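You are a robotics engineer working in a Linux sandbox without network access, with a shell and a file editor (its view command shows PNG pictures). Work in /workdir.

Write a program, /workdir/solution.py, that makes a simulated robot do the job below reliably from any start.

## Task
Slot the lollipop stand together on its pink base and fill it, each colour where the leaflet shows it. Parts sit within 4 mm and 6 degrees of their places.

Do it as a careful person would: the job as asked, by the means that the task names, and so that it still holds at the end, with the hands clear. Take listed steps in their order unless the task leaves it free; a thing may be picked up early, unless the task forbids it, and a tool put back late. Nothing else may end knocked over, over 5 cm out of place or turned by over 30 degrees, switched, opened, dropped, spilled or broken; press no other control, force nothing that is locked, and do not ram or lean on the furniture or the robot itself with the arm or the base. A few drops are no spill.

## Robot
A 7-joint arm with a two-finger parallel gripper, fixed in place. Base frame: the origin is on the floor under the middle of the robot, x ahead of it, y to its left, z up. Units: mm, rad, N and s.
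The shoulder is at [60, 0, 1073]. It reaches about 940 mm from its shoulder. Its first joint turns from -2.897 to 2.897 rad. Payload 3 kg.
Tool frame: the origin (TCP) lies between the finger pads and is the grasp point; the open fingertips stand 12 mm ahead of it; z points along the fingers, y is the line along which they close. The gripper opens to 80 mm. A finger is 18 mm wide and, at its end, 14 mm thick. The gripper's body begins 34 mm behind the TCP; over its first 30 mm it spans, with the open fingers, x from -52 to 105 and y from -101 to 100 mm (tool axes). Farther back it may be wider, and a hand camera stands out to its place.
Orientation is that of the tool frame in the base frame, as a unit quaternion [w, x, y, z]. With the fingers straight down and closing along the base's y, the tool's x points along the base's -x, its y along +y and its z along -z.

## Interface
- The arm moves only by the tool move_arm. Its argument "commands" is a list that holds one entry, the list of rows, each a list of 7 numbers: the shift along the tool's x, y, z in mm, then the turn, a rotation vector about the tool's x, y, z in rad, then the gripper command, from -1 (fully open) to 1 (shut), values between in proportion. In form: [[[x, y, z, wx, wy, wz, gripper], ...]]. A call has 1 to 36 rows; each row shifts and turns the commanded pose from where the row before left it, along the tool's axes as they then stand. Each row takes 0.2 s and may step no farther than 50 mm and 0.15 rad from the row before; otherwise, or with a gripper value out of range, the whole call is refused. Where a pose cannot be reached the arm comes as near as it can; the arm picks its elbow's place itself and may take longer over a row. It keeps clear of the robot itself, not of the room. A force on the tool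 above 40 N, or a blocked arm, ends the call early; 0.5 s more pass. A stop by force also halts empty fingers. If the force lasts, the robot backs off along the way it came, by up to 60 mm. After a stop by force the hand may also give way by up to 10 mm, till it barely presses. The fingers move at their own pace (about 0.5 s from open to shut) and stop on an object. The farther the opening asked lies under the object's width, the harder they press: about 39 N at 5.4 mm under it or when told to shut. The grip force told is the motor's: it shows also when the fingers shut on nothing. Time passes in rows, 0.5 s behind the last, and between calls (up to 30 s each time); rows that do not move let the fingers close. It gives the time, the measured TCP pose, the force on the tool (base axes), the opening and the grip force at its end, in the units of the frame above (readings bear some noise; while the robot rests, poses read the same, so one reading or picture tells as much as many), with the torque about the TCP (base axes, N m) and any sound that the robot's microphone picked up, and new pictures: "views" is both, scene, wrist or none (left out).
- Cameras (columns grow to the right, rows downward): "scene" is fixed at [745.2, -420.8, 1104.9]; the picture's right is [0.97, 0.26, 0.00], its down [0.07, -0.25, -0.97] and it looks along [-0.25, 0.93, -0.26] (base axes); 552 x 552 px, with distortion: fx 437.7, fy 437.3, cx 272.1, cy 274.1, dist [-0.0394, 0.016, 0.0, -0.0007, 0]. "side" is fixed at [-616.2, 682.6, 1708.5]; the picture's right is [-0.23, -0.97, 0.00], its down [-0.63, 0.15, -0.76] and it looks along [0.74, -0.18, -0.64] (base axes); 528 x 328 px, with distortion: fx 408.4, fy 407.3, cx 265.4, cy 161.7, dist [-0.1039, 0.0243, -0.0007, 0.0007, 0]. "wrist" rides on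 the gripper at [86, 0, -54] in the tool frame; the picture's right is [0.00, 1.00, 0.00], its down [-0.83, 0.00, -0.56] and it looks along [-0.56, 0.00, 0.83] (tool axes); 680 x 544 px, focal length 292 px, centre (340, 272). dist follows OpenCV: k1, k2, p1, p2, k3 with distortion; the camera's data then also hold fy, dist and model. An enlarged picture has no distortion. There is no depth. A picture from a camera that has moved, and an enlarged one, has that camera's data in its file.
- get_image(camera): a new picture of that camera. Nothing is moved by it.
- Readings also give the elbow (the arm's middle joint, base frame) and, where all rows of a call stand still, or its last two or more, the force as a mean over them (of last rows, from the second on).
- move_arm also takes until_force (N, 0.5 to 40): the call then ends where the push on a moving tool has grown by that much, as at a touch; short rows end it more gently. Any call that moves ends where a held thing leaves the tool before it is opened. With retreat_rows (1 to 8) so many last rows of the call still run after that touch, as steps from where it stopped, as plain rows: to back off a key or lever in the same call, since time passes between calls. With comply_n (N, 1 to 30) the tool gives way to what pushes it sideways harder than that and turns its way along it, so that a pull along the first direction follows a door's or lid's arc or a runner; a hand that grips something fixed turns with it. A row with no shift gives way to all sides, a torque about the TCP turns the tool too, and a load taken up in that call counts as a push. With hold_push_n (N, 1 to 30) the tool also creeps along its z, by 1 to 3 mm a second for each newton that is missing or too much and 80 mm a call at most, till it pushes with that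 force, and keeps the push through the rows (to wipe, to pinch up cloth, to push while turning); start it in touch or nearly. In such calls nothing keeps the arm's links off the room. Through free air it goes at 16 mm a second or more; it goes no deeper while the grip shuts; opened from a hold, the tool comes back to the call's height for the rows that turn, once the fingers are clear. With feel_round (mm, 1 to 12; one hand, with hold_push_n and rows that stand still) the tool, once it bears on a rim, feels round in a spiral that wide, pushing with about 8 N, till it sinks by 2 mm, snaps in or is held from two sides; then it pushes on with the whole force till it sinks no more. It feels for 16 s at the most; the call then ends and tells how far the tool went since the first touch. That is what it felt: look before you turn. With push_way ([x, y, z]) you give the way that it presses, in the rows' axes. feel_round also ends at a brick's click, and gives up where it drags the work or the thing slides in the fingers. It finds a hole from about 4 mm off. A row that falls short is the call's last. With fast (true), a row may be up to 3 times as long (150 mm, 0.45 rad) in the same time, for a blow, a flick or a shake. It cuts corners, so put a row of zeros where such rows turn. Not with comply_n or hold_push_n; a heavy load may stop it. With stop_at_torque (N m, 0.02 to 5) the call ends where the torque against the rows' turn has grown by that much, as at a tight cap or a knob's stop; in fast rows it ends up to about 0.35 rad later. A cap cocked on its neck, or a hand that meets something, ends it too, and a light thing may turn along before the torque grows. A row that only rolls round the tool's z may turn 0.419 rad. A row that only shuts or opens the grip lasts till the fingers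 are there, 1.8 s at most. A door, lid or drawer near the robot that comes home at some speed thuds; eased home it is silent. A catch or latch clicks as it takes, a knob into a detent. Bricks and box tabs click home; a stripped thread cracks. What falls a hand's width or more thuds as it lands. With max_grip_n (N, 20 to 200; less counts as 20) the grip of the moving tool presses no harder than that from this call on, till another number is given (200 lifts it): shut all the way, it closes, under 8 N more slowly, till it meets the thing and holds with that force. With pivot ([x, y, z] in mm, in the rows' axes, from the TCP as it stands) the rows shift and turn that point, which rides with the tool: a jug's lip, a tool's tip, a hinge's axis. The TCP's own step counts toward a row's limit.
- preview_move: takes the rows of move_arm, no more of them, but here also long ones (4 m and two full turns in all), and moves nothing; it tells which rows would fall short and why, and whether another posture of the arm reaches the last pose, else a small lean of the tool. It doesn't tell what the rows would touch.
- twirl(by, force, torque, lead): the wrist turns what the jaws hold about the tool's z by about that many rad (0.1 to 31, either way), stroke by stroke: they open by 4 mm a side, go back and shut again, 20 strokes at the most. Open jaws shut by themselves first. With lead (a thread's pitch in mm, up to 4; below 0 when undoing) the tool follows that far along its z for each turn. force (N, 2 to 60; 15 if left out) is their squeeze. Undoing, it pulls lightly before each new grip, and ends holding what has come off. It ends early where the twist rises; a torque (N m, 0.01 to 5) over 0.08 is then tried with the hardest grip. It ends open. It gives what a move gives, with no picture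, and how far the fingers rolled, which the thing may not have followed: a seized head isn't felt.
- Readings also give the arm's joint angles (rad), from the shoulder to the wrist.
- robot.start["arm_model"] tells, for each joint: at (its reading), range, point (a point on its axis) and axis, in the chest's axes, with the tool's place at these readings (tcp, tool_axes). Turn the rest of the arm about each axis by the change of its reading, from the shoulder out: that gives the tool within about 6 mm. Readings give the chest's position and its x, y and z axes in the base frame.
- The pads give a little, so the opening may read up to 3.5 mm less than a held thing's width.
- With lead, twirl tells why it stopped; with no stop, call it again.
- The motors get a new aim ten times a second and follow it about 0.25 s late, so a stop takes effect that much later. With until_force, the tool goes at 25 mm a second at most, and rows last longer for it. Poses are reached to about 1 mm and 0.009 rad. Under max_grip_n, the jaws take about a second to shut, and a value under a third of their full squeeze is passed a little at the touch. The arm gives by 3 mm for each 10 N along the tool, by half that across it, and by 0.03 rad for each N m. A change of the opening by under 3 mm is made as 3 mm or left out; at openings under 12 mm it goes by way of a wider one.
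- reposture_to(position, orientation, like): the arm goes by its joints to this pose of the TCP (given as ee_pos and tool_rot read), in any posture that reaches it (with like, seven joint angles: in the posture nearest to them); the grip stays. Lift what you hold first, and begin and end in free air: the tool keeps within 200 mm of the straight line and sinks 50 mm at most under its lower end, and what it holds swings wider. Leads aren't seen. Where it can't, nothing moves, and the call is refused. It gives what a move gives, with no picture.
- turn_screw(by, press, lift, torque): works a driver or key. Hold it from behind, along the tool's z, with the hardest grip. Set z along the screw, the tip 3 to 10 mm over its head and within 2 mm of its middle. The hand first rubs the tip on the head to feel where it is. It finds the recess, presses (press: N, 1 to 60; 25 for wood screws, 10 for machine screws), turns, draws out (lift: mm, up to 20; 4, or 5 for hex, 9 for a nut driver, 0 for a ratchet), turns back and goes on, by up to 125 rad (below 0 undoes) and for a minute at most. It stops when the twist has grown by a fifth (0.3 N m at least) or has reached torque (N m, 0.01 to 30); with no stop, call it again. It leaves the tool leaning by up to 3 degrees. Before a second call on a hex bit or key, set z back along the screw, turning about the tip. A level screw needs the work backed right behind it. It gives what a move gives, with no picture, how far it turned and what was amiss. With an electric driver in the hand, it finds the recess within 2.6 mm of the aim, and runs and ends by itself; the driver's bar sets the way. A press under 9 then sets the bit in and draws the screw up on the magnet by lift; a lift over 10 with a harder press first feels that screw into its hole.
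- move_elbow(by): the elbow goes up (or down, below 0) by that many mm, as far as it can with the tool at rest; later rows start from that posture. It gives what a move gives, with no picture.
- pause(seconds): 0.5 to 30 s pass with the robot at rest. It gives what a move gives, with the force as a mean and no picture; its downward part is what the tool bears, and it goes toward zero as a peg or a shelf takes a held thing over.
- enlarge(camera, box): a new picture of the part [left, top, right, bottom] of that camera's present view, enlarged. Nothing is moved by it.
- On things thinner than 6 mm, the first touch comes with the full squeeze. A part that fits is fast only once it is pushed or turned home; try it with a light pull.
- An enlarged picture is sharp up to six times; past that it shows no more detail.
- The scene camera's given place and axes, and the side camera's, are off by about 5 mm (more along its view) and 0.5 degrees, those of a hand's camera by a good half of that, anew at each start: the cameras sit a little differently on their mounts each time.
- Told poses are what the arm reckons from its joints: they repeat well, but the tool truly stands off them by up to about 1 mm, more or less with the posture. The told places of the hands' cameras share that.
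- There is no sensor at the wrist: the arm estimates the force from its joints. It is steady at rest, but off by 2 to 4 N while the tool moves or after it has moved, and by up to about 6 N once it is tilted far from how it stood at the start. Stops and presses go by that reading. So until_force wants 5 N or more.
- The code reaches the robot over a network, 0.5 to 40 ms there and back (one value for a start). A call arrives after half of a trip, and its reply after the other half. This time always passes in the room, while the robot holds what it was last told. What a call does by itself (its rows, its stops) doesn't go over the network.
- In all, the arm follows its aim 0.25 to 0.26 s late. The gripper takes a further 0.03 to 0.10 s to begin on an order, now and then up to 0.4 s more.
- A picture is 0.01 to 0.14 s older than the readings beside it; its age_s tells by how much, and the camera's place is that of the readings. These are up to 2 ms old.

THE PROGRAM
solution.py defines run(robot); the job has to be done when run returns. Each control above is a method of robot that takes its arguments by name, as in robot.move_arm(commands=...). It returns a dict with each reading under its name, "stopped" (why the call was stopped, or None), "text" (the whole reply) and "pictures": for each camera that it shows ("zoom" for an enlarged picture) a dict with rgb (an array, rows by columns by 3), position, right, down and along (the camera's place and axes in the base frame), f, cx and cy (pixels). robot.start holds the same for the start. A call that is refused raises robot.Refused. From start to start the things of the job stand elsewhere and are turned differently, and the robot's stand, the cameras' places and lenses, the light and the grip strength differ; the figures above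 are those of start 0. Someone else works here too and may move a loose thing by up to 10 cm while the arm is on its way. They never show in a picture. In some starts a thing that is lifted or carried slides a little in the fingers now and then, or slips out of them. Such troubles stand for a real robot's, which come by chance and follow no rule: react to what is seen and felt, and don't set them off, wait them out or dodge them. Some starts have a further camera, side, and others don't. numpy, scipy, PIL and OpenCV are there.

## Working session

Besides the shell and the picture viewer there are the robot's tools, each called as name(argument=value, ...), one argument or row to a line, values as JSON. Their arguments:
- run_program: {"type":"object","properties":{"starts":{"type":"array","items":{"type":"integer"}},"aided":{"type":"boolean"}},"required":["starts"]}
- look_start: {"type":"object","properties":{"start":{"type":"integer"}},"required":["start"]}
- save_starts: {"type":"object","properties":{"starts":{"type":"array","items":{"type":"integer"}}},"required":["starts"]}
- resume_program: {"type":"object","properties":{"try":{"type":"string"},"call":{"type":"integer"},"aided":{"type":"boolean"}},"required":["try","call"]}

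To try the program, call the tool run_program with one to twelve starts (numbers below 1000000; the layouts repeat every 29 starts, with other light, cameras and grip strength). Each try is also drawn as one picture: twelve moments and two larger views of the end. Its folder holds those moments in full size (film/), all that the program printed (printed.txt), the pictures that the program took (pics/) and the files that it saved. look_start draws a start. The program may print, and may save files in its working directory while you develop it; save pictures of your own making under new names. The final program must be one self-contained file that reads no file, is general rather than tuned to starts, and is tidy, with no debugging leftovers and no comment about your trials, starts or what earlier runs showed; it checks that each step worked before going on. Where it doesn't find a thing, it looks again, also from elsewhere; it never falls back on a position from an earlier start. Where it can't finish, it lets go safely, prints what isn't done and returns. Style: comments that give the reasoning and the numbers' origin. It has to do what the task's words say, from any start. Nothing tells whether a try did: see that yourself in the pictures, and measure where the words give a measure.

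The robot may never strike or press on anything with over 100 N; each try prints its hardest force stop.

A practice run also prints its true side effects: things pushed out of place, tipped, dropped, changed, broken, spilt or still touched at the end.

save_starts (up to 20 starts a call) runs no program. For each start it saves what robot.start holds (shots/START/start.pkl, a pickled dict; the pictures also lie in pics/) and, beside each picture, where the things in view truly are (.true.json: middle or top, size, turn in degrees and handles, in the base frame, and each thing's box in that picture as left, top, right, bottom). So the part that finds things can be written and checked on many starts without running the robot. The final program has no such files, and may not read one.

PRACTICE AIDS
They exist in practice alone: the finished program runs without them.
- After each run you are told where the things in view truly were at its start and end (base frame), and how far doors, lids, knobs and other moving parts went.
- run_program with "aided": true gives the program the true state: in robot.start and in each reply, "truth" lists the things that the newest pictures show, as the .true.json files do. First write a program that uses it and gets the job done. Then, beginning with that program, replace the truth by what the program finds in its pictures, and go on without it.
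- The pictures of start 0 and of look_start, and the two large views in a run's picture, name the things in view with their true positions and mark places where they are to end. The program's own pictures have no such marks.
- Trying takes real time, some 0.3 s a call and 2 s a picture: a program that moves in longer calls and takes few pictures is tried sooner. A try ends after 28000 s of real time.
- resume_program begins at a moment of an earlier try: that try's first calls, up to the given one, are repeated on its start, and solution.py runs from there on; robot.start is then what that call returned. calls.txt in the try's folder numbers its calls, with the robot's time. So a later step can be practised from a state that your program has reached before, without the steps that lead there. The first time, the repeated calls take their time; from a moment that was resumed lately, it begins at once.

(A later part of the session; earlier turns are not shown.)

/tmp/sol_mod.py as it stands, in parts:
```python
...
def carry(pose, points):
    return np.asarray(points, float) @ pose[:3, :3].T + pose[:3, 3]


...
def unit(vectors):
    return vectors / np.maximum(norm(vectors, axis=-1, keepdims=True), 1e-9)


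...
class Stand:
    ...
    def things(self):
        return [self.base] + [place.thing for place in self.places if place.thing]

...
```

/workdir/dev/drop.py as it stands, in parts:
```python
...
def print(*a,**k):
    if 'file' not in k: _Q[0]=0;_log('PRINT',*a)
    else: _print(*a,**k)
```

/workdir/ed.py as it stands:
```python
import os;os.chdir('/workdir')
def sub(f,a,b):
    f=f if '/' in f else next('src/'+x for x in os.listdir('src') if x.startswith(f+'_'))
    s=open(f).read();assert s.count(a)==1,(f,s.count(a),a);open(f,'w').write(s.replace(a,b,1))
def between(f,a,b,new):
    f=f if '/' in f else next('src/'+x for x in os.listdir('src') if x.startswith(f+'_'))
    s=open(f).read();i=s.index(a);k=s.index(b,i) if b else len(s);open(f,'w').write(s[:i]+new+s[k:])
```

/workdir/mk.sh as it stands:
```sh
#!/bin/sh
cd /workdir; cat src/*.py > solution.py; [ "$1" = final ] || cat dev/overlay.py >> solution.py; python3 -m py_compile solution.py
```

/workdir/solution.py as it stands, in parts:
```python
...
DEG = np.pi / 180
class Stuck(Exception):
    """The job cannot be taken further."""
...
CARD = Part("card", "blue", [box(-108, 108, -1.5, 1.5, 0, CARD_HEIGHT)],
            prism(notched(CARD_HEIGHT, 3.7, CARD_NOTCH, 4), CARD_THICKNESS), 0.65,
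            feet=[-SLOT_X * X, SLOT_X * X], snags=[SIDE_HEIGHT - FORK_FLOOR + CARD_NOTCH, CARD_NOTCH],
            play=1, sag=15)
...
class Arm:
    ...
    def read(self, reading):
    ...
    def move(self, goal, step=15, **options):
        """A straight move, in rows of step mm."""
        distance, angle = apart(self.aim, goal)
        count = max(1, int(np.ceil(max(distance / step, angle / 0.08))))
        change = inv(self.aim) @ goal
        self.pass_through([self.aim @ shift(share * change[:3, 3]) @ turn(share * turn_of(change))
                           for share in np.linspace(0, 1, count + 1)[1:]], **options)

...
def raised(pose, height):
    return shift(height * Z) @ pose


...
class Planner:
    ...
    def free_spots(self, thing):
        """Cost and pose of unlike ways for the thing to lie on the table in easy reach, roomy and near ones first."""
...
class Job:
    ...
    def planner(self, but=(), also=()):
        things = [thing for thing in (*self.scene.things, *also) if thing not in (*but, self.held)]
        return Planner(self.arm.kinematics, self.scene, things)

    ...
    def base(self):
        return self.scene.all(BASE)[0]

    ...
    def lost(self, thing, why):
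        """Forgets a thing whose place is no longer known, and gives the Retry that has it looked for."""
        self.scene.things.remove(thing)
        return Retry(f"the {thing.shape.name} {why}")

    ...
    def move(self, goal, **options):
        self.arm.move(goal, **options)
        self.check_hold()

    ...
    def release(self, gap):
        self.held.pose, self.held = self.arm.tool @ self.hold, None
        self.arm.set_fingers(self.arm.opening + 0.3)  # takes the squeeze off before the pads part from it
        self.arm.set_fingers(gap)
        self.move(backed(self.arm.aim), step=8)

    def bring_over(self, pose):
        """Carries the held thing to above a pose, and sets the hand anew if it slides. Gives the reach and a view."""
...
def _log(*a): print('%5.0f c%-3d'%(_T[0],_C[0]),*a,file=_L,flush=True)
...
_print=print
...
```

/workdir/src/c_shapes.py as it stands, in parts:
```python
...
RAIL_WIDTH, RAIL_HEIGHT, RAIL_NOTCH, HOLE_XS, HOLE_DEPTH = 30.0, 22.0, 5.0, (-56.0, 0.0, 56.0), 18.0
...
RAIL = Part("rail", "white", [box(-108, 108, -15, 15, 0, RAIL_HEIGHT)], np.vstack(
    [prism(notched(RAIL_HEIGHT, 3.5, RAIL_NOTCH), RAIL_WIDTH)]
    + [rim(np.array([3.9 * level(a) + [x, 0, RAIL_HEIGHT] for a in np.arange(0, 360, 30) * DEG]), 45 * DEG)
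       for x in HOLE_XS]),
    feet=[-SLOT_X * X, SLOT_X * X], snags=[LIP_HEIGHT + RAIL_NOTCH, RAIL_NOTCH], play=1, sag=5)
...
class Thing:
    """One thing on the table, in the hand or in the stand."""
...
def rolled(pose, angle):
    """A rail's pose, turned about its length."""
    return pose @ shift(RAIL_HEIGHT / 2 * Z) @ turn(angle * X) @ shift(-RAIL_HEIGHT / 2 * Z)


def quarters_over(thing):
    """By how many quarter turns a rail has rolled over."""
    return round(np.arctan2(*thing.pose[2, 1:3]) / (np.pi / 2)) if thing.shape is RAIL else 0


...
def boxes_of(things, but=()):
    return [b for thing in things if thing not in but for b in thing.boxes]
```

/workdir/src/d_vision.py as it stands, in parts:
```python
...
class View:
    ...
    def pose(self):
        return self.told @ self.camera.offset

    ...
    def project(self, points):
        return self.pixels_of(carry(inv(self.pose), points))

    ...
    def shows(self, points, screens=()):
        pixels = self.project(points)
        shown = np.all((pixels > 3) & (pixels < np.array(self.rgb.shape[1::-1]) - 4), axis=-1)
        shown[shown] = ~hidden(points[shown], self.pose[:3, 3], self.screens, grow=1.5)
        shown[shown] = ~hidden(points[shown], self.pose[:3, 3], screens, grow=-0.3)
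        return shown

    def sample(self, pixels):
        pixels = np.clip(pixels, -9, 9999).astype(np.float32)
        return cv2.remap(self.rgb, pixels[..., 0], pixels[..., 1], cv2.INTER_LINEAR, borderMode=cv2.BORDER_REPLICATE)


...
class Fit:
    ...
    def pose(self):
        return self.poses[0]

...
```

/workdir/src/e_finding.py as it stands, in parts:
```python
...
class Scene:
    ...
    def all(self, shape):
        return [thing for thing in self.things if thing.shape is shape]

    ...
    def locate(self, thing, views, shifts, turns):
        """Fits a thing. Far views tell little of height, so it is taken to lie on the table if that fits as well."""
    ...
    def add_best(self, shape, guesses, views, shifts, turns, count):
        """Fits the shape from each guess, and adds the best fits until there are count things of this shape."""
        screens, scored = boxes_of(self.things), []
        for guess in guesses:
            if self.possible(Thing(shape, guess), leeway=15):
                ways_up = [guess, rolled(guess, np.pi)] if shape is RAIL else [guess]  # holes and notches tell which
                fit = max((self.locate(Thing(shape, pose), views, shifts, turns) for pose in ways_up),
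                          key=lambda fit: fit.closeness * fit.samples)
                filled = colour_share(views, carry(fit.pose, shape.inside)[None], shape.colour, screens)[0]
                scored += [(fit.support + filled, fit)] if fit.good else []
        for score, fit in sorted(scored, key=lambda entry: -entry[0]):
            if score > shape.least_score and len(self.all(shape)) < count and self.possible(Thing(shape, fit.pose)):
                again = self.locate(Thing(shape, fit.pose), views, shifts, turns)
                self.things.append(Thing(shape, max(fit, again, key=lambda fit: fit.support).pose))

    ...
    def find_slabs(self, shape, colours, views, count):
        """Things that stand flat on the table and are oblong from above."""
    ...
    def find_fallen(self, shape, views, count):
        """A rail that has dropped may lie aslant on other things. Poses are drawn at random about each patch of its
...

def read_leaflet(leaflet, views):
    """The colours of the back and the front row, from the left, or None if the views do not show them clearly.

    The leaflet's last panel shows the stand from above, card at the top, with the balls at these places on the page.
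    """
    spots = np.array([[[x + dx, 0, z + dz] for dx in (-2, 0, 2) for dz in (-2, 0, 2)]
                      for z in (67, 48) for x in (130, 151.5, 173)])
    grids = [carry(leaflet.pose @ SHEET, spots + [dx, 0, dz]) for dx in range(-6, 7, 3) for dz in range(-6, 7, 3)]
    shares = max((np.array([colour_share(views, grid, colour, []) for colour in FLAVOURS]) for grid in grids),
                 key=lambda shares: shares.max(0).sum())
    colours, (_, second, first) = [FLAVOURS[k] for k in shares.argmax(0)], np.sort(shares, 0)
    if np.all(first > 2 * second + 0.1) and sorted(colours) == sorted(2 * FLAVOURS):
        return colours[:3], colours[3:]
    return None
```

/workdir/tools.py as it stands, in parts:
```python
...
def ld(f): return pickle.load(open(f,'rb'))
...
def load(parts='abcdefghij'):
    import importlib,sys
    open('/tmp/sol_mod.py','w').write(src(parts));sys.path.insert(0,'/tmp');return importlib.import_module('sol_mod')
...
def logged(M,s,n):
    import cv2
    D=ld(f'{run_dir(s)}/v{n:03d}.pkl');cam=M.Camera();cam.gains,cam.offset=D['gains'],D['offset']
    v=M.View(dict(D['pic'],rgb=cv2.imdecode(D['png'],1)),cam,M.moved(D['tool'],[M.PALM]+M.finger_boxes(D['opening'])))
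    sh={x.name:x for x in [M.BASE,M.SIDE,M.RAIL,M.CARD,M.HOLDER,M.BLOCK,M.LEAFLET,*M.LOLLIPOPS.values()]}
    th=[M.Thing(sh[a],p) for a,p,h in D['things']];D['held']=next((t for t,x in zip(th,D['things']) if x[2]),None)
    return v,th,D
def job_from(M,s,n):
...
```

```bash
cd /workdir && cat dev/t_fallen.py; cat /tmp/t3.py; cat tools.py; cat dev/drop.py
```

```text
import sys,os,re,time;sys.path.insert(0,'/workdir')
from tools import *
np.set_printoptions(precision=1,suppress=True,linewidth=200)
M=load();from sol_mod import *
for d in sorted(sum([glob.glob(f'/workdir/runs/{r}*') for r in sys.argv[1:]],[])):
    s=os.path.basename(d);log=open(d+'/log.txt').read()
    for ns in re.findall(r'rail has slipped out\n(?:.*\n){1,4}?.*stand v \[([\d, ]+)\]',log):
        ns=eval('['+ns+']');j,v,D=job_from(M,s,ns[-1]);V=[logged(M,s,n)[0] for n in ns]
        tr=[t for n in ns for t in logged(M,s,n)[2]['truth'] if 'rail' in t['name']]
        k=len(j.scene.things);t0=time.time()
        j.scene.find_slabs(RAIL,['white'],V,2);k1=len(j.scene.things)
        j.scene.find_fallen(RAIL,V,2)
        print(s,ns,'slab',k1-k,'fallen',len(j.scene.things)-k1,'%.1fs'%(time.time()-t0),sorted({(t['centre'][2],t['tilt']) for t in tr}))
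        for t in j.scene.things[k:]:
            c=carry(t.pose,11*Z);x=min(tr,key=lambda x:norm(c-x['centre']));f=j.scene.locate(t,V,2,0.02)
            p=j.stand.empty()[0];pl=j.planner([t])
            print('     err',c-x['centre'],'tilt %.0f/%d'%(np.arccos(t.pose[2,2])/DEG,x['tilt']),'sup %.2f'%f.support,'fit %.1f'%pl.fitting(t,j.stand.due(p)).cost,'shift %.1f'%pl.picks(t,grips_to_shift(t))[0].cost,quarters_over(t) and pl.shifting(t,cheapest(map(pl.for_arm,pl.picks(t,grips_to_shift(t))))[:12],j.stand.due(p),pl)[0].cost)
import sys,os,re,time;sys.path.insert(0,'/workdir')
from tools import *
np.set_printoptions(precision=2,suppress=True,linewidth=200)
M=load();from sol_mod import *
out=[]
for d in sorted(glob.glob('/workdir/runs/03[23456]*')+glob.glob('/workdir/runs/027*')):
    s=os.path.basename(d)
    n=next((n for n in range(2,40) if os.path.exists(f'{d}/v{n:03d}.pkl') and len(ld(f'{d}/v{n:03d}.pkl')['things'])>1),None)
    if not n: continue
    V=[logged(M,s,k)[0] for k in range(4,n)];v,th,D=logged(M,s,n)
    for w in V: w.camera=v.camera
    for t in th:
        if t.shape is RAIL:
            sc=boxes_of([x for x in th if x is not t and not isinstance(x.shape,Lollipop)])
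            a,b=(fit_things([Thing(RAIL,p)],V,(6,6,.5),(.003,.003,.05),sc) for p in (t.pose,rolled(t.pose,np.pi)));out.append(a.closeness*a.samples/b.closeness/b.samples)
print(len(out),np.sort(out)[:10],np.median(out))
import pickle,json,glob,numpy as np
def truth(s):
    th={}
    for f in sorted(glob.glob(f'/workdir/shots/{s}/pics/*.true.json')):
        for t in json.load(open(f))['things']:
            th[(t['name'],tuple(t.get('centre',t.get('top',[]))))]=t
    return [t for k,t in sorted(th.items())]
def start(s):
    return pickle.load(open(f'/workdir/shots/{s}/start.pkl','rb'))
def montage(files,out,cols=3,scale=1.0):
    import cv2
    ims=[cv2.imread(f) if isinstance(f,str) else f for f in files]
    ims=[cv2.resize(i,None,fx=scale,fy=scale,interpolation=cv2.INTER_AREA if scale<1 else cv2.INTER_CUBIC) if scale!=1 else i for i in ims]
    h=max(i.shape[0] for i in ims);w=max(i.shape[1] for i in ims)
    cols=min(cols,len(ims))
    W=np.zeros((h*((len(ims)+cols-1)//cols),w*cols,3),np.uint8)
    for k,i in enumerate(ims): W[(k//cols)*h:(k//cols)*h+i.shape[0],(k%cols)*w:(k%cols)*w+i.shape[1]]=i
    cv2.imwrite(out,W)
def proj(P,X):
    d=np.asarray(X,float)-P['position'];z=d@P['along']
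    return np.stack([P['cx']+P['f']*(d@P['right'])/z,P['cy']+P['f']*(d@P['down'])/z],-1)
def rectify(P,o,a,b,ra,rb,k,grid=10):
    import cv2
    A,B=np.meshgrid(np.arange(ra[0],ra[1],1/k),np.arange(rb[1],rb[0],-1/k))
    uv=(proj(P,o+A[...,None]*a+B[...,None]*b)-.5).astype(np.float32)
    im=cv2.remap(P['rgb'][...,::-1].copy(),uv[...,0],uv[...,1],cv2.INTER_CUBIC)
    if grid:
        ov=im.copy()
        for x in range(int(np.ceil(ra[0]/grid))*grid,int(ra[1]),grid):
            u=int(round((x-ra[0])*k));cv2.line(ov,(u,0),(u,im.shape[0]),(255,0,0),1)
            if x%(2*grid)==0:
                for t in(im,ov):cv2.putText(t,str(x),(u-8,10),0,.35,(0,255,255),1)
        for y in range(int(np.ceil(rb[0]/grid))*grid,int(rb[1]),grid):
            v=int(round((rb[1]-y)*k));cv2.line(ov,(0,v),(im.shape[1],v),(255,0,0),1)
            if y%(2*grid)==0:
                for t in(im,ov):cv2.putText(t,str(y),(0,v+3),0,.35,(0,255,255),1)
        im=cv2.addWeighted(im,.75,ov,.25,0)
    return im
def ld(f): return pickle.load(open(f,'rb'))
def src(parts='abcde'):
    return ''.join(open(f).read() for f in sorted(glob.glob('/workdir/src/*.py')) if f.split('/')[-1][0] in parts)
def load(parts='abcdefghij'):
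    import importlib,sys
    open('/tmp/sol_mod.py','w').write(src(parts));sys.path.insert(0,'/tmp');return importlib.import_module('sol_mod')
def overlay(M,view,things,scale=1):
    import cv2
    im=cv2.resize(np.ascontiguousarray(view.raw[...,::-1]),None,fx=scale,fy=scale,interpolation=cv2.INTER_CUBIC)
    for t in things:
        s=M.Sighting(view,t.shape,t.pose,M.boxes_of(things,[t]))
        for p,o in zip(s.pixels,s.on_outline): cv2.circle(im,tuple(np.int32(((p+.5)*scale-.5)*16)),14,(0,0,0) if o else (255,0,255),-1,cv2.LINE_AA,4)
    return im
def run_dir(s): return sorted(glob.glob(f'/workdir/runs/*_start{s}'))[-1] if '_' not in str(s) else f'/workdir/runs/{s}'
def logged(M,s,n):
    import cv2
    D=ld(f'{run_dir(s)}/v{n:03d}.pkl');cam=M.Camera();cam.gains,cam.offset=D['gains'],D['offset']
    v=M.View(dict(D['pic'],rgb=cv2.imdecode(D['png'],1)),cam,M.moved(D['tool'],[M.PALM]+M.finger_boxes(D['opening'])))
    sh={x.name:x for x in [M.BASE,M.SIDE,M.RAIL,M.CARD,M.HOLDER,M.BLOCK,M.LEAFLET,*M.LOLLIPOPS.values()]}
    th=[M.Thing(sh[a],p) for a,p,h in D['things']];D['held']=next((t for t,x in zip(th,D['things']) if x[2]),None)
    return v,th,D
def job_from(M,s,n):
    v,th,D=logged(M,s,n)
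    class R: start=globals()['start'](0);Refused=Exception
    j=M.Job(R);j.scene.things=th;j.scene.table_height=D['h'];j.scene.table_outline=D['outline']
    j.arm.posture=D['posture'];j.arm.tool=j.arm.aim=D['tool'];j.arm.camera=v.camera;j.arm.opening=D['opening']
    j.stand=M.Stand(j.base,(['green','red','yellow'],['red','yellow','green']))
    for p in j.stand.places:
        for t in j.scene.all(p.shape):
            if M.norm(t.middle-M.Thing(p.shape,j.stand.due(p)).middle)<10 and t is not D['held']: p.thing=t
    if D['held']: j.held=D['held'];j.hold=M.inv(D['tool'])@j.held.pose
    return j,v,D
def lib_job(M,s):
    D=ld('/workdir/dev/scenes.pkl')[s]
    class R: start=globals()['start'](0);Refused=Exception
    sh={x.name:x for x in [M.BASE,M.SIDE,M.RAIL,M.CARD,M.HOLDER,M.BLOCK,M.LEAFLET,*M.LOLLIPOPS.values()]}
    j=M.Job(R);j.scene.things=[M.Thing(sh[a],p) for a,p in D['things']];j.scene.table_height=D['h'];j.scene.table_outline=D['outline']
    j.stand=M.Stand(j.base,(['green','red','yellow'],['red','yellow','green']));return j

# ==== deliberate drops of rails ====
_R=np.random.default_rng();_D=[None,0]
_tk=Job.take
def _take(s,t,p):
    _D[0]=None;_tk(s,t,p)
    if t.shape is RAIL: _D[0]=int(_R.integers(1,28)) if _D[1]%3!=2 else None;_D[1]+=1
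Job.take=_take
_pt=Arm.pass_through
def _pass(s,poses,**k):
    j=_J[0]
    if _D[0] is None or not j.held or k: return _pt(s,poses,**k)
    if len(poses)<=_D[0]: _D[0]-=len(poses);return _pt(s,poses,**k)
    n=_D[0];_D[0]=None;poses=list(poses[:n+2])
    steps=[inv(a)@b for a,b in zip([s.aim,*poses],[*poses,poses[-1]])]
    rows=[[*st[:3,3].tolist(),*turn_of(st).tolist(),1.0 if i<n else 0.15] for i,st in enumerate(steps)]
    r=s.robot.move_arm(commands=[rows]);s.aim=poses[-1];s.read(r);s.robot.pause(seconds=1.5);s.set_fingers(0)
    r=s.robot.get_image(camera='scene');tr=r['truth']+s.robot.get_image(camera='wrist')['truth']
    _log('DROPPED from',s.tool[:3,3],sorted({(t['centre'][2],t['tilt']) for t in tr if 'rail' in t['name']}))
Arm.pass_through=_pass
_fl=Job.fill
def _fill(s,p):
    if p.shape is CARD: raise Stuck('enough')
    p.searches_left=1
    _fl(s,p)
Job.fill=_fill
def print(*a,**k):
    if 'file' not in k: _Q[0]=0;_log('PRINT',*a)
    else: _print(*a,**k)
```

```bash
cd /workdir && cat > /tmp/t4.py <<'E'
import sys,os,re,time;sys.path.insert(0,'/workdir')
from tools import *
np.set_printoptions(precision=2,suppress=True,linewidth=200)
M=load();from sol_mod import *
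import pickle
def dark(pose,V,sc):
    holes=carry(pose,np.array([[[x+dx,dy,RAIL_HEIGHT-1] for dx in range(-4,5,2) for dy in (-2,0,2)] for x in HOLE_XS]))
    face=carry(pose,np.array([[[x+dx,0,RAIL_HEIGHT] for dx in (-14,-11,11,14)] for x in HOLE_XS]))
    out=[]
    for v in V:
        if unit(carry(inv(pose),v.pose[:3,3]))[2]<0.4: continue
        sh=v.shows(holes,sc).all(1)&v.shows(face,sc).all(1)
        r=v.sample(v.project(holes)).mean(2).min(1)/v.sample(v.project(face)).mean(2).min(1)
        out+=list(r[sh])
    return out
res=[]
for d in sorted(glob.glob('/workdir/runs/03[23456]*')+glob.glob('/workdir/runs/027*')):
    s=os.path.basename(d)
    n=next((n for n in range(2,40) if os.path.exists(f'{d}/v{n:03d}.pkl') and len(ld(f'{d}/v{n:03d}.pkl')['things'])>1),None)
    if not n: continue
    V=[logged(M,s,k)[0] for k in range(4,n)];v,th,D=logged(M,s,n)
    for w in V: w.camera=v.camera
    for t in th:
        if t.shape is RAIL:
            o=dark(t.pose,V,boxes_of([x for x in th if x is not t and not isinstance(x.shape,Lollipop)]))
            res.append((np.median(o) if o else -1,min(o,default=-1),len(o),s))
res.sort();print(len(res),res[:3],res[len(res)//2],*res[-6:],sep='\n')
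for s,ns in (('035_start10',[34,35,36]),('036_start10',[75,76,77]),('036_start10',[82,83,84]),('035_start10',[28,29,30]),('035_start3',[30,31,32]),('036_start20',[49,50,51]),('036_start3',[65,66,67])):
    j,v,D=job_from(M,s,ns[-1]);V=[logged(M,s,n)[0] for n in ns]
    tr=[t for n in ns for t in logged(M,s,n)[2]['truth'] if 'rail' in t['name']]
    k=len(j.scene.things);j.scene.find_slabs(RAIL,['white'],V,2);j.scene.find_fallen(RAIL,V,2)
    for t in j.scene.things[k:]:
        c=carry(t.pose,11*Z);x=min(tr,key=lambda x:norm(c-x['centre']))
        p=rolled(t.pose,-quarters_over(t)*np.pi/2) if quarters_over(t)%2==0 else t.pose
        print(s,ns,x['tilt'],quarters_over(t),np.array(dark(p,V,boxes_of(j.scene.things,[t]))))
E
OMP_NUM_THREADS=1 python3 /tmp/t4.py
```

```text
106
[(np.float32(0.2527601), np.float32(0.08906002), 18, '032_start22'), (np.float32(0.253945), np.float32(0.07517441), 18, '027_start22'), (np.float32(0.26078713), np.float32(0.18915172), 16, '032_start30')]
(np.float32(0.41490135), np.float32(0.26043007), 19, '033_start67')
(np.float32(0.5986845), np.float32(0.26179165), 45, '032_start16')
(np.float32(0.64833516), np.float32(0.44621524), 11, '034_start69')
(np.float32(0.65392905), np.float32(0.49559858), 19, '034_start86')
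(np.float32(0.6687344), np.float32(0.54592675), 11, '032_start11')
(np.float32(0.7146086), np.float32(0.43789998), 14, '034_start86')
(np.float32(0.73528147), np.float32(0.4556789), 12, '033_start91')
035_start10 [34, 35, 36] 180 2 [1.   1.   1.   1.01 1.   1.   1.01 1.   1.  ]
036_start10 [75, 76, 77] 180 2 [1.   1.   1.01 1.   1.   1.01 1.   1.01 1.  ]
036_start10 [82, 83, 84] 180 -2 [1.   1.   1.   1.   1.01 0.99 1.   1.   1.  ]
035_start10 [28, 29, 30] 0 2 [0.41 0.39 0.33 0.28 0.31 0.23 0.35 0.36 0.41]
035_start3 [30, 31, 32] 0 -2 [0.38 0.35 0.32 0.29 0.33 0.33 0.31 0.31 0.31]
036_start20 [49, 50, 51] 90 2 [1.   0.99 1.   0.99 0.99 0.99 0.99 1.   1.  ]
036_start3 [65, 66, 67] 104 -2 [1.   0.99 1.   1.   0.99 1.01 1.01 0.99 1.01]
```

```bash
cd /workdir && cat > /tmp/e1.py <<'E'
import sys;sys.path.insert(0,'/workdir')
from ed import *
sub('e','''                ways_up = [guess, rolled(guess, np.pi)] if shape is RAIL else [guess]  # holes and notches tell which
                fit = max((self.locate(Thing(shape, pose), views, shifts, turns) for pose in ways_up),
                          key=lambda fit: fit.closeness * fit.samples)
''','''                fit = self.locate(Thing(shape, guess), views, shifts, turns)
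                if shape is RAIL and lacks_holes(fit.pose, views, screens):  # then it has rolled over
                    fit = max((self.locate(Thing(RAIL, rolled(fit.pose, k * np.pi / 2)), views, 4, 0.05)
                               for k in (1, 2, 3)),
                              key=lambda other: other.closeness - lacks_holes(other.pose, views, screens))
''')
sub('e','''def read_leaflet(''','''def lacks_holes(pose, views, screens):
    """Whether a rail is seen to be plain where its holes would be. They are a quarter darker at the least."""
    holes, faces = (carry(pose, np.array([[[x + dx, dy, RAIL_HEIGHT] for dx in steps for dy in (-2, 0, 2)]
                                          for x in HOLE_XS])) for steps in ((-4, -2, 0, 2, 4), (-14, -11, 11, 14)))
    shades = [0]
    for view in views:
        if unit(carry(inv(pose), view.pose[:3, 3]))[2] > 0.25:
            hole, face = (view.sample(view.project(points)).mean(2).min(1) for points in (holes, faces))
            shades.extend((hole / (face + 1e-3))[view.shows(holes, screens).all(1)])
    return np.median(shades) > 0.9


def read_leaflet(''')
E
python3 /tmp/e1.py && OMP_NUM_THREADS=1 python3 dev/t_fallen.py 035 036
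```

```text
035_start10 [28, 29, 30] slab 1 fallen 0 1.2s [(751.0, 0)]
     err [-0.7  1.1 -0.4] tilt 0/0 sup 0.87 fit 3.0 shift 1.1 0
035_start10 [34, 35, 36] slab 1 fallen 0 1.1s [(751.0, 0), (751.0, 180)]
     err [-0.2  0.5 -0.8] tilt 178/180 sup 0.90 fit 1000.0 shift 2.2 4.858923910852292
035_start10 [40, 41, 42] slab 0 fallen 1 11.7s [(751.0, 180), (792.0, 9)]
     err [-0.9 -0.2 -0.4] tilt 9/9 sup 1.00 fit 1.3 shift 0.0 0
035_start14 [29, 30, 31] slab 1 fallen 0 1.2s [(751.0, 0), (764.0, 9)]
     err [ -3.9  -0.3 -12.3] tilt 0/9 sup 0.55 fit 0.6 shift 0.0 0
035_start14 [39, 40, 41] slab 0 fallen 1 12.2s [(751.0, 0), (774.0, 12)]
     err [ 0.2  0.1 -0.2] tilt 12/12 sup 0.97 fit 0.5 shift 0.5 0
035_start14 [62, 63, 64] slab 1 fallen 1 9.2s [(751.0, 0), (774.0, 12)]
     err [-0.2 -0.2  0.5] tilt 0/0 sup 0.83 fit 1000.0 shift 2.0 0
     err [ 0.6 -0.3 -0.6] tilt 14/12 sup 0.99 fit 0.6 shift 0.5 0
035_start18 [41, 42, 43] slab 1 fallen 0 0.6s [(751.0, 0), (796.0, 0)]
     err [0.6 0.6 0.7] tilt 0/0 sup 0.80 fit 1.1 shift 0.2 0
035_start18 [47, 48, 49] slab 1 fallen 0 0.6s [(751.0, 0), (796.0, 0)]
     err [1.2 0.9 0.4] tilt 0/0 sup 0.80 fit 1.1 shift 0.1 0
035_start20 [31, 32, 33] slab 0 fallen 1 11.4s [(751.0, 0), (775.0, 0)]
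     err [-0.7  0.3  0.8] tilt 2/0 sup 0.91 fit 3.0 shift 1.5 0
035_start20 [55, 56, 57] slab 0 fallen 1 6.8s [(139.0, 54), (775.0, 0)]
     err [-0.8  0.4  2.5] tilt 1/0 sup 0.92 fit 2.4 shift 1.3 0
035_start3 [30, 31, 32] slab 0 fallen 1 9.9s [(751.0, 0), (796.0, 0)]
     err [ 2.2 -0.4  1.1] tilt 8/0 sup 0.99 fit 3.9 shift 3.0 0
035_start3 [39, 40, 41] slab 1 fallen 0 0.9s [(751.0, 0), (796.0, 0)]
     err [ 1.7 -0.2  0.8] tilt 0/0 sup 0.88 fit 1.2 shift 0.9 0
035_start3 [49, 50, 51] slab 0 fallen 1 11.3s [(767.0, 38), (796.0, 0)]
     err [ 1.2 -1.4 -0.3] tilt 41/38 sup 1.00 fit 1000.0 shift 1000.0 0
035_start7 [29, 30, 31] slab 0 fallen 1 11.7s [(751.0, 0), (774.0, 12)]
     err [ 0.   1.2 -0.9] tilt 13/12 sup 0.99 fit 0.7 shift 0.5 0
035_start7 [53, 54, 55] slab 0 fallen 1 11.9s [(762.0, 8), (774.0, 12)]
     err [-0.5  1.  -1.6] tilt 8/8 sup 0.95 fit 3.6 shift 3.0 0
035_start7 [100, 101, 102] slab 0 fallen 1 10.2s [(774.0, 12), (804.0, 15)]
     err [-1.5  1.4 -1.1] tilt 13/15 sup 0.84 fit 0.6 shift 0.0 0
036_start10 [44, 45, 46] slab 0 fallen 1 11.6s [(751.0, 0), (791.0, 8)]
     err [-0.4  1.  -0.9] tilt 9/8 sup 1.00 fit 1.4 shift 0.0 0
036_start10 [69, 70, 71] slab 1 fallen 0 0.8s [(751.0, 0), (796.0, 0)]
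     err [-0.3  0.6 -0.6] tilt 0/0 sup 0.77 fit 2.5 shift 0.6 0
036_start10 [75, 76, 77] slab 0 fallen 1 12.8s [(777.0, 180), (796.0, 0)]
     err [-1.1  0.7 -0.2] tilt 177/180 sup 0.85 fit 1000.0 shift 1000.0 1000.0
036_start10 [82, 83, 84] slab 1 fallen 0 1.5s [(751.0, 180), (796.0, 0)]
     err [-0.5  0.6  0.1] tilt 180/180 sup 0.86 fit 1000.0 shift 0.0 1.3629679067813045
036_start20 [49, 50, 51] slab 1 fallen 0 1.2s [(751.0, 0), (755.0, 90)]
     err [-1.3 -1.3 -0.3] tilt 85/90 sup 0.92 fit 1000.0 shift 0.0 1.8285539880674826
036_start20 [107, 108, 109] slab 1 fallen 0 1.0s [(751.0, 0), (755.0, 90)]
     err [-0.7  0.8  0.3] tilt 0/0 sup 0.91 fit 1.0 shift 0.0 0
036_start3 [56, 57, 58] slab 0 fallen 1 10.6s [(751.0, 0), (796.0, 0)]
     err [ 1.7 -1.3  2.9] tilt 0/0 sup 0.98 fit 3.9 shift 3.2 0
036_start3 [65, 66, 67] slab 1 fallen 0 1.3s [(757.0, 104), (796.0, 0)]
     err [3.7 1.1 3.2] tilt 94/104 sup 0.80 fit 1000.0 shift 4.1 7.024036591477968
036_start7 [68, 69, 70] slab 1 fallen 0 1.3s [(751.0, 0)]
     err [-0.7  1.4  0.6] tilt 0/0 sup 0.95 fit 0.6 shift 0.0 0
```

```bash
cd /workdir && cat > dev/roll.py <<'E'

# ==== deliberate rolling of rails ====
_N=[0]
_seat=Job.seat
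def _seat2(s,p):
    if p.shape is RAIL and _N[0]<1:
        _N[0]+=1;t=s.held
        for _,spot in itertools.islice(s.planner().free_spots(t),40):
            for a in ((100,-100) if int(s.base.pose[0,3])%2 else (135,-135)):
                drop,_=s.bring_over(rolled(raised(spot,90),a*DEG))
                if drop:
                    s.move(drop.tool,step=8);s.release(drop.gap)
                    tr=s.arm.robot.get_image(camera='scene')['truth']+s.arm.robot.get_image(camera='wrist')['truth']
                    _log('ROLLED',a,sorted({(t['centre'][2],t['tilt']) for t in tr if 'rail' in t['name']}))
                    raise s.lost(t,'has slipped out')
        for _,spot in itertools.islice(s.planner().free_spots(t),40):
            for a in (75,-75):
                drop,_=s.bring_over(rolled(raised(spot,70),a*DEG))
                if drop:
                    s.move(drop.tool,step=8);s.release(drop.gap)
                    tr=s.arm.robot.get_image(camera='scene')['truth']+s.arm.robot.get_image(camera='wrist')['truth']
                    _log('ROLLED',a,sorted({(t['centre'][2],t['tilt']) for t in tr if 'rail' in t['name']}))
                    raise s.lost(t,'has slipped out')
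    _seat(s,p)
Job.seat=_seat2
_fl=Job.fill
def _fill(s,p):
    if p.shape is CARD: raise Stuck('enough')
    p.searches_left=1
    _fl(s,p)
Job.fill=_fill
def print(*a,**k):
    if 'file' not in k: _Q[0]=0;_log('PRINT',*a)
    else: _print(*a,**k)
E
./mk.sh && cat dev/roll.py >> solution.py && python3 -c "import ast;ast.parse(open('solution.py').read())" && OMP_NUM_THREADS=1 timeout 550 python3 dev/t_survey.py all 034 | tail -20
```

```text
12
```

run_program(
  starts=[3,7,10,14,18,20],
  aided=true,
)

```text
start 3: the program ran to its end; ended at 381 s after 244 calls; force stops 0; side effects: none; picture: runs/037_start3/film.png
truly, at the start (base frame, mm): stand base middle [578.0, 456.0, 752.0], turned -44.0 degrees; stepped side middle [333.0, 643.0, 833.0], turned -13.0 degrees; stepped side middle [421.0, 668.0, 833.0], turned 167.0 degrees; drilled rail middle [221.0, 539.0, 751.0], turned 130.0 degrees; drilled rail middle [502.0, 335.0, 751.0], turned -41.0 degrees; header card middle [362.0, 591.0, 792.0], turned -13.0 degrees; red lollipop middle [671.0, 142.0, 748.0], turned 43.0 degrees; yellow lollipop middle [485.0, 247.0, 749.0], turned 17.0 degrees; green lollipop middle [867.0, 148.0, 748.0], turned 134.0 degrees; green lollipop middle [847.0, 233.0, 748.0], turned 173.0 degrees; red lollipop middle [588.0, 157.0, 748.0], turned 41.0 degrees; yellow lollipop middle [729.0, 370.0, 748.0], turned -74.0 degrees; panel holder middle [372.0, 634.0, 753.0], turned -13.0 degrees
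truly, at the end (base frame, mm): stand base middle [578.0, 456.0, 752.0], turned -44.0 degrees; stepped side middle [512.0, 520.0, 837.0], turned 46.0 degrees; stepped side middle [645.0, 392.0, 837.0], turned 46.0 degrees; drilled rail middle [583.0, 460.0, 841.0], turned 136.0 degrees; drilled rail middle [550.0, 426.0, 796.0], turned -44.0 degrees; header card middle [362.0, 591.0, 792.0], turned -13.0 degrees; red lollipop middle [392.0, 319.0, 748.0], turned 56.0 degrees; yellow lollipop middle [468.0, 245.0, 749.0], turned 160.0 degrees; green lollipop middle [795.0, 35.0, 748.0], turned -179.0 degrees; green lollipop middle [693.0, 51.0, 748.0], turned -98.0 degrees; red lollipop middle [588.0, 157.0, 748.0], turned 41.0 degrees; yellow lollipop middle [368.0, 450.0, 748.0], turned -30.0 degrees; drilled block middle [714.0, 219.0, 754.0], turned -45.0 degrees; panel holder middle [372.0, 634.0, 753.0], turned -13.0 degrees; leaflet middle [982.0, 417.0, 873.0], turned -57.0 degrees

start 7: the program ran to its end; ended at 499 s after 306 calls; force stops 0; side effects: none; picture: runs/037_start7/film.png
truly, at the start (base frame, mm): stand base middle [558.0, 361.0, 752.0], turned -45.0 degrees; stepped side middle [377.0, 610.0, 833.0], turned -70.0 degrees; stepped side middle [446.0, 550.0, 833.0], turned 110.0 degrees; drilled rail middle [283.0, 435.0, 751.0], turned -54.0 degrees; drilled rail middle [441.0, 213.0, 751.0], turned 138.0 degrees; header card middle [350.0, 557.0, 792.0], turned -70.0 degrees; red lollipop middle [824.0, 206.0, 748.0], turned 140.0 degrees; yellow lollipop middle [668.0, 456.0, 748.0], turned -73.0 degrees; green lollipop middle [898.0, 138.0, 748.0], turned 100.0 degrees; green lollipop middle [450.0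, 290.0, 748.0], turned -147.0 degrees; red lollipop middle [821.0, 21.0, 748.0], turned 124.0 degrees; yellow lollipop middle [560.0, 124.0, 748.0], turned 144.0 degrees; drilled block middle [714.0, 149.0, 754.0], turned -45.0 degrees; panel holder middle [391.0, 572.0, 753.0], turned -70.0 degrees
truly, at the end (base frame, mm): stand base middle [558.0, 361.0, 752.0], turned -45.0 degrees; stepped side middle [494.0, 426.0, 837.0], turned 45.0 degrees; stepped side middle [624.0, 296.0, 837.0], turned 45.0 degrees; drilled rail middle [563.0, 366.0, 841.0], turned -45.0 degrees; drilled rail middle [529.0, 332.0, 796.0], turned -45.0 degrees; header card middle [350.0, 557.0, 792.0], turned -70.0 degrees; red lollipop middle [822.0, 23.0, 748.0], turned -40.0 degrees; yellow lollipop middle [241.0, 654.0, 748.0], turned -29.0 degrees; green lollipop middle [103.0, 590.0, 748.0], turned 10.0 degrees; green lollipop middle [636.0, 21.0, 748.0], turned -146.0 degrees; red lollipop middle [742.0, -65.0, 748.0], turned -101.0 degrees; yellow lollipop middle [560.0, 124.0, 748.0], turned 144.0 degrees; panel holder middle [391.0, 572.0, 753.0], turned -70.0 degrees; drilled block middle [714.0, 149.0, 754.0], turned -45.0 degrees; leaflet middle [946.0, 351.0, 873.0], turned -42.0 degrees

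start 10: the program ran to its end; ended at 373 s after 223 calls; force stops 0; side effects: none; picture: runs/037_start10/film.png
truly, at the start (base frame, mm): stand base middle [452.0, 605.0, 752.0], turned 46.0 degrees; stepped side middle [122.0, 717.0, 833.0], turned -48.0 degrees; stepped side middle [208.0, 687.0, 833.0], turned 132.0 degrees; drilled rail middle [-13.0, 645.0, 751.0], turned 148.0 degrees; drilled rail middle [279.0, 384.0, 751.0], turned -13.0 degrees; header card middle [116.0, 658.0, 792.0], turned -48.0 degrees; red lollipop middle [601.0, 108.0, 748.0], turned 117.0 degrees; yellow lollipop middle [457.0, 371.0, 748.0], turned -71.0 degrees; green lollipop middle [634.0, 324.0, 748.0], turned -179.0 degrees; green lollipop middle [459.0, 412.0, 748.0], turned -42.0 degrees; red lollipop middle [744.0, 222.0, 748.0], turned -175.0 degrees; yellow lollipop middle [410.0, 199.0, 748.0], turned -100.0 degrees; drilled block middle [536.0, 273.0, 754.0], turned -51.0 degrees
truly, at the end (base frame, mm): stand base middle [452.0, 605.0, 752.0], turned 46.0 degrees; stepped side middle [387.0, 539.0, 837.0], turned 136.0 degrees; stepped side middle [516.0, 671.0, 837.0], turned 136.0 degrees; drilled rail middle [447.0, 609.0, 841.0], turned -134.0 degrees; drilled rail middle [481.0, 576.0, 796.0], turned -134.0 degrees; header card middle [116.0, 658.0, 792.0], turned -48.0 degrees; red lollipop middle [601.0, 108.0, 748.0], turned 117.0 degrees; yellow lollipop middle [457.0, 371.0, 748.0], turned -71.0 degrees; green lollipop middle [685.0, 76.0, 748.0], turned -44.0 degrees; green lollipop middle [335.0, 296.0, 748.0], turned -75.0 degrees; red lollipop middle [742.0, 194.0, 749.0], turned -157.0 degrees; yellow lollipop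 middle [410.0, 199.0, 748.0], turned -100.0 degrees; panel holder middle [148.0, 687.0, 753.0], turned -48.0 degrees; drilled block middle [536.0, 273.0, 754.0], turned -51.0 degrees; leaflet middle [791.0, 434.0, 873.0], turned -52.0 degrees

start 14: the program ran to its end; ended at 451 s after 268 calls; force stops 0; side effects: none; picture: runs/037_start14/film.png
truly, at the start (base frame, mm): stand base middle [482.0, 356.0, 752.0], turned -41.0 degrees; stepped side middle [267.0, 599.0, 833.0], turned -58.0 degrees; stepped side middle [346.0, 555.0, 833.0], turned 122.0 degrees; drilled rail middle [204.0, 459.0, 751.0], turned 142.0 degrees; drilled rail middle [364.0, 220.0, 751.0], turned -53.0 degrees; header card middle [250.0, 542.0, 792.0], turned -58.0 degrees; red lollipop middle [810.0, 112.0, 748.0], turned 101.0 degrees; yellow lollipop middle [682.0, 302.0, 748.0], turned -30.0 degrees; green lollipop middle [535.0, 53.0, 748.0], turned 176.0 degrees; green lollipop middle [610.0, 56.0, 748.0], turned -140.0 degrees; red lollipop middle [757.0, 211.0, 748.0], turned 133.0 degrees; yellow lollipop middle [494.0, 146.0, 748.0], turned -42.0 degrees; panel holder middle [288.0, 565.0, 753.0], turned -58.0 degrees; drilled block middle [643.0, 148.0, 754.0], turned -45.0 degrees
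truly, at the end (base frame, mm): stand base middle [482.0, 357.0, 752.0], turned -41.0 degrees; stepped side middle [413.0, 417.0, 837.0], turned 49.0 degrees; stepped side middle [553.0, 297.0, 837.0], turned 49.0 degrees; drilled rail middle [455.0, 326.0, 796.0], turned -41.0 degrees; drilled rail middle [487.0, 361.0, 841.0], turned 139.0 degrees; header card middle [250.0, 542.0, 792.0], turned -58.0 degrees; red lollipop middle [742.0, 8.0, 748.0], turned -79.0 degrees; yellow lollipop middle [704.0, 267.0, 748.0], turned 15.0 degrees; green lollipop middle [535.0, 53.0, 748.0], turned 176.0 degrees; green lollipop middle [639.0, -26.0, 748.0], turned -149.0 degrees; red lollipop middle [733.0, -115.0, 748.0], turned -91.0 degrees; yellow lollipop middle [494.0, 146.0, 748.0], turned -42.0 degrees; panel holder middle [288.0, 565.0, 753.0], turned -58.0 degrees; drilled block middle [643.0, 148.0, 754.0], turned -45.0 degrees; leaflet middle [891.0, 381.0, 873.0], turned -31.0 degrees

start 18: the program ran to its end; ended at 277 s after 179 calls; force stops 0; side effects: none; picture: runs/037_start18/film.png
truly, at the start (base frame, mm): stand base middle [561.0, 358.0, 752.0], turned 90.0 degrees; stepped side middle [579.0, 665.0, 833.0], turned -89.0 degrees; stepped side middle [625.0, 586.0, 833.0], turned 91.0 degrees; drilled rail middle [424.0, 629.0, 751.0], turned 86.0 degrees; drilled rail middle [423.0, 389.0, 751.0], turned -87.0 degrees; header card middle [536.0, 623.0, 792.0], turned -89.0 degrees; red lollipop middle [724.0, -67.0, 748.0], turned 140.0 degrees; yellow lollipop middle [748.0, 201.0, 748.0], turned 30.0 degrees; green lollipop middle [430.0, 2.0, 748.0], turned 5.0 degrees; green lollipop middle [396.0, 224.0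, 748.0], turned -33.0 degrees; red lollipop middle [468.0, 97.0, 748.0], turned -177.0 degrees; yellow lollipop middle [491.0, 209.0, 748.0], turned -64.0 degrees; drilled block middle [560.0, 100.0, 754.0], turned -90.0 degrees; panel holder middle [580.0, 625.0, 753.0], turned -89.0 degrees
truly, at the end (base frame, mm): stand base middle [561.0, 358.0, 752.0], turned 90.0 degrees; stepped side middle [560.0, 451.0, 837.0], turned 0.0 degrees; stepped side middle [562.0, 267.0, 837.0], turned 0.0 degrees; drilled rail middle [568.0, 359.0, 841.0], turned 91.0 degrees; drilled rail middle [520.0, 358.0, 796.0], turned -89.0 degrees; header card middle [536.0, 623.0, 792.0], turned -89.0 degrees; red lollipop middle [724.0, -67.0, 748.0], turned 140.0 degrees; yellow lollipop middle [738.0, 210.0, 748.0], turned -14.0 degrees; green lollipop middle [430.0, 2.0, 748.0], turned 5.0 degrees; green lollipop middle [396.0, 224.0, 748.0], turned -33.0 degrees; red lollipop middle [468.0, 97.0, 748.0], turned -177.0 degrees; yellow lollipop middle [491.0, 209.0, 748.0], turned -64.0 degrees; drilled block middle [560.0, 100.0, 754.0], turned -90.0 degrees; panel holder middle [580.0, 625.0, 753.0], turned -89.0 degrees; leaflet middle [930.0, 137.0, 873.0], turned -86.0 degrees

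start 20: the program ran to its end; ended at 309 s after 197 calls; force stops 0; side effects: none; picture: runs/037_start20/film.png
truly, at the start (base frame, mm): stand base middle [548.0, 440.0, 752.0], turned -51.0 degrees; stepped side middle [312.0, 680.0, 833.0], turned -29.0 degrees; stepped side middle [403.0, 680.0, 833.0], turned 151.0 degrees; drilled rail middle [197.0, 620.0, 751.0], turned -52.0 degrees; drilled rail middle [397.0, 377.0, 751.0], turned 139.0 degrees; header card middle [326.0, 622.0, 792.0], turned -29.0 degrees; red lollipop middle [865.0, 148.0, 748.0], turned -44.0 degrees; yellow lollipop middle [781.0, 436.0, 749.0], turned -128.0 degrees; green lollipop middle [830.0, 270.0, 748.0], turned 143.0 degrees; green lollipop middle [522.0, 225.0, 748.0], turned -167.0 degrees; red lollipop middle [691.0, 74.0, 748.0], turned -43.0 degrees; yellow lollipop middle [608.0, 158.0, 748.0], turned -87.0 degrees; panel holder middle [347.0, 661.0, 753.0], turned -29.0 degrees
truly, at the end (base frame, mm): stand base middle [548.0, 440.0, 752.0], turned -51.0 degrees; stepped side middle [491.0, 512.0, 837.0], turned 39.0 degrees; stepped side middle [606.0, 369.0, 837.0], turned 39.0 degrees; drilled rail middle [553.0, 445.0, 841.0], turned 129.0 degrees; drilled rail middle [516.0, 414.0, 796.0], turned 129.0 degrees; header card middle [326.0, 622.0, 792.0], turned -29.0 degrees; red lollipop middle [865.0, 148.0, 748.0], turned -44.0 degrees; yellow lollipop middle [584.0, 261.0, 749.0], turned -35.0 degrees; green lollipop middle [799.0, 32.0, 748.0], turned 7.0 degrees; green lollipop middle [522.0, 225.0, 748.0], turned -167.0 degrees; red lollipop middle [691.0, 74.0, 748.0], turned -43.0 degrees; yellow lollipop middle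 [608.0, 158.0, 748.0], turned -87.0 degrees; drilled block middle [714.0, 219.0, 754.0], turned -45.0 degrees; panel holder middle [347.0, 661.0, 753.0], turned -29.0 degrees; leaflet middle [953.0, 499.0, 873.0], turned -55.0 degrees
```

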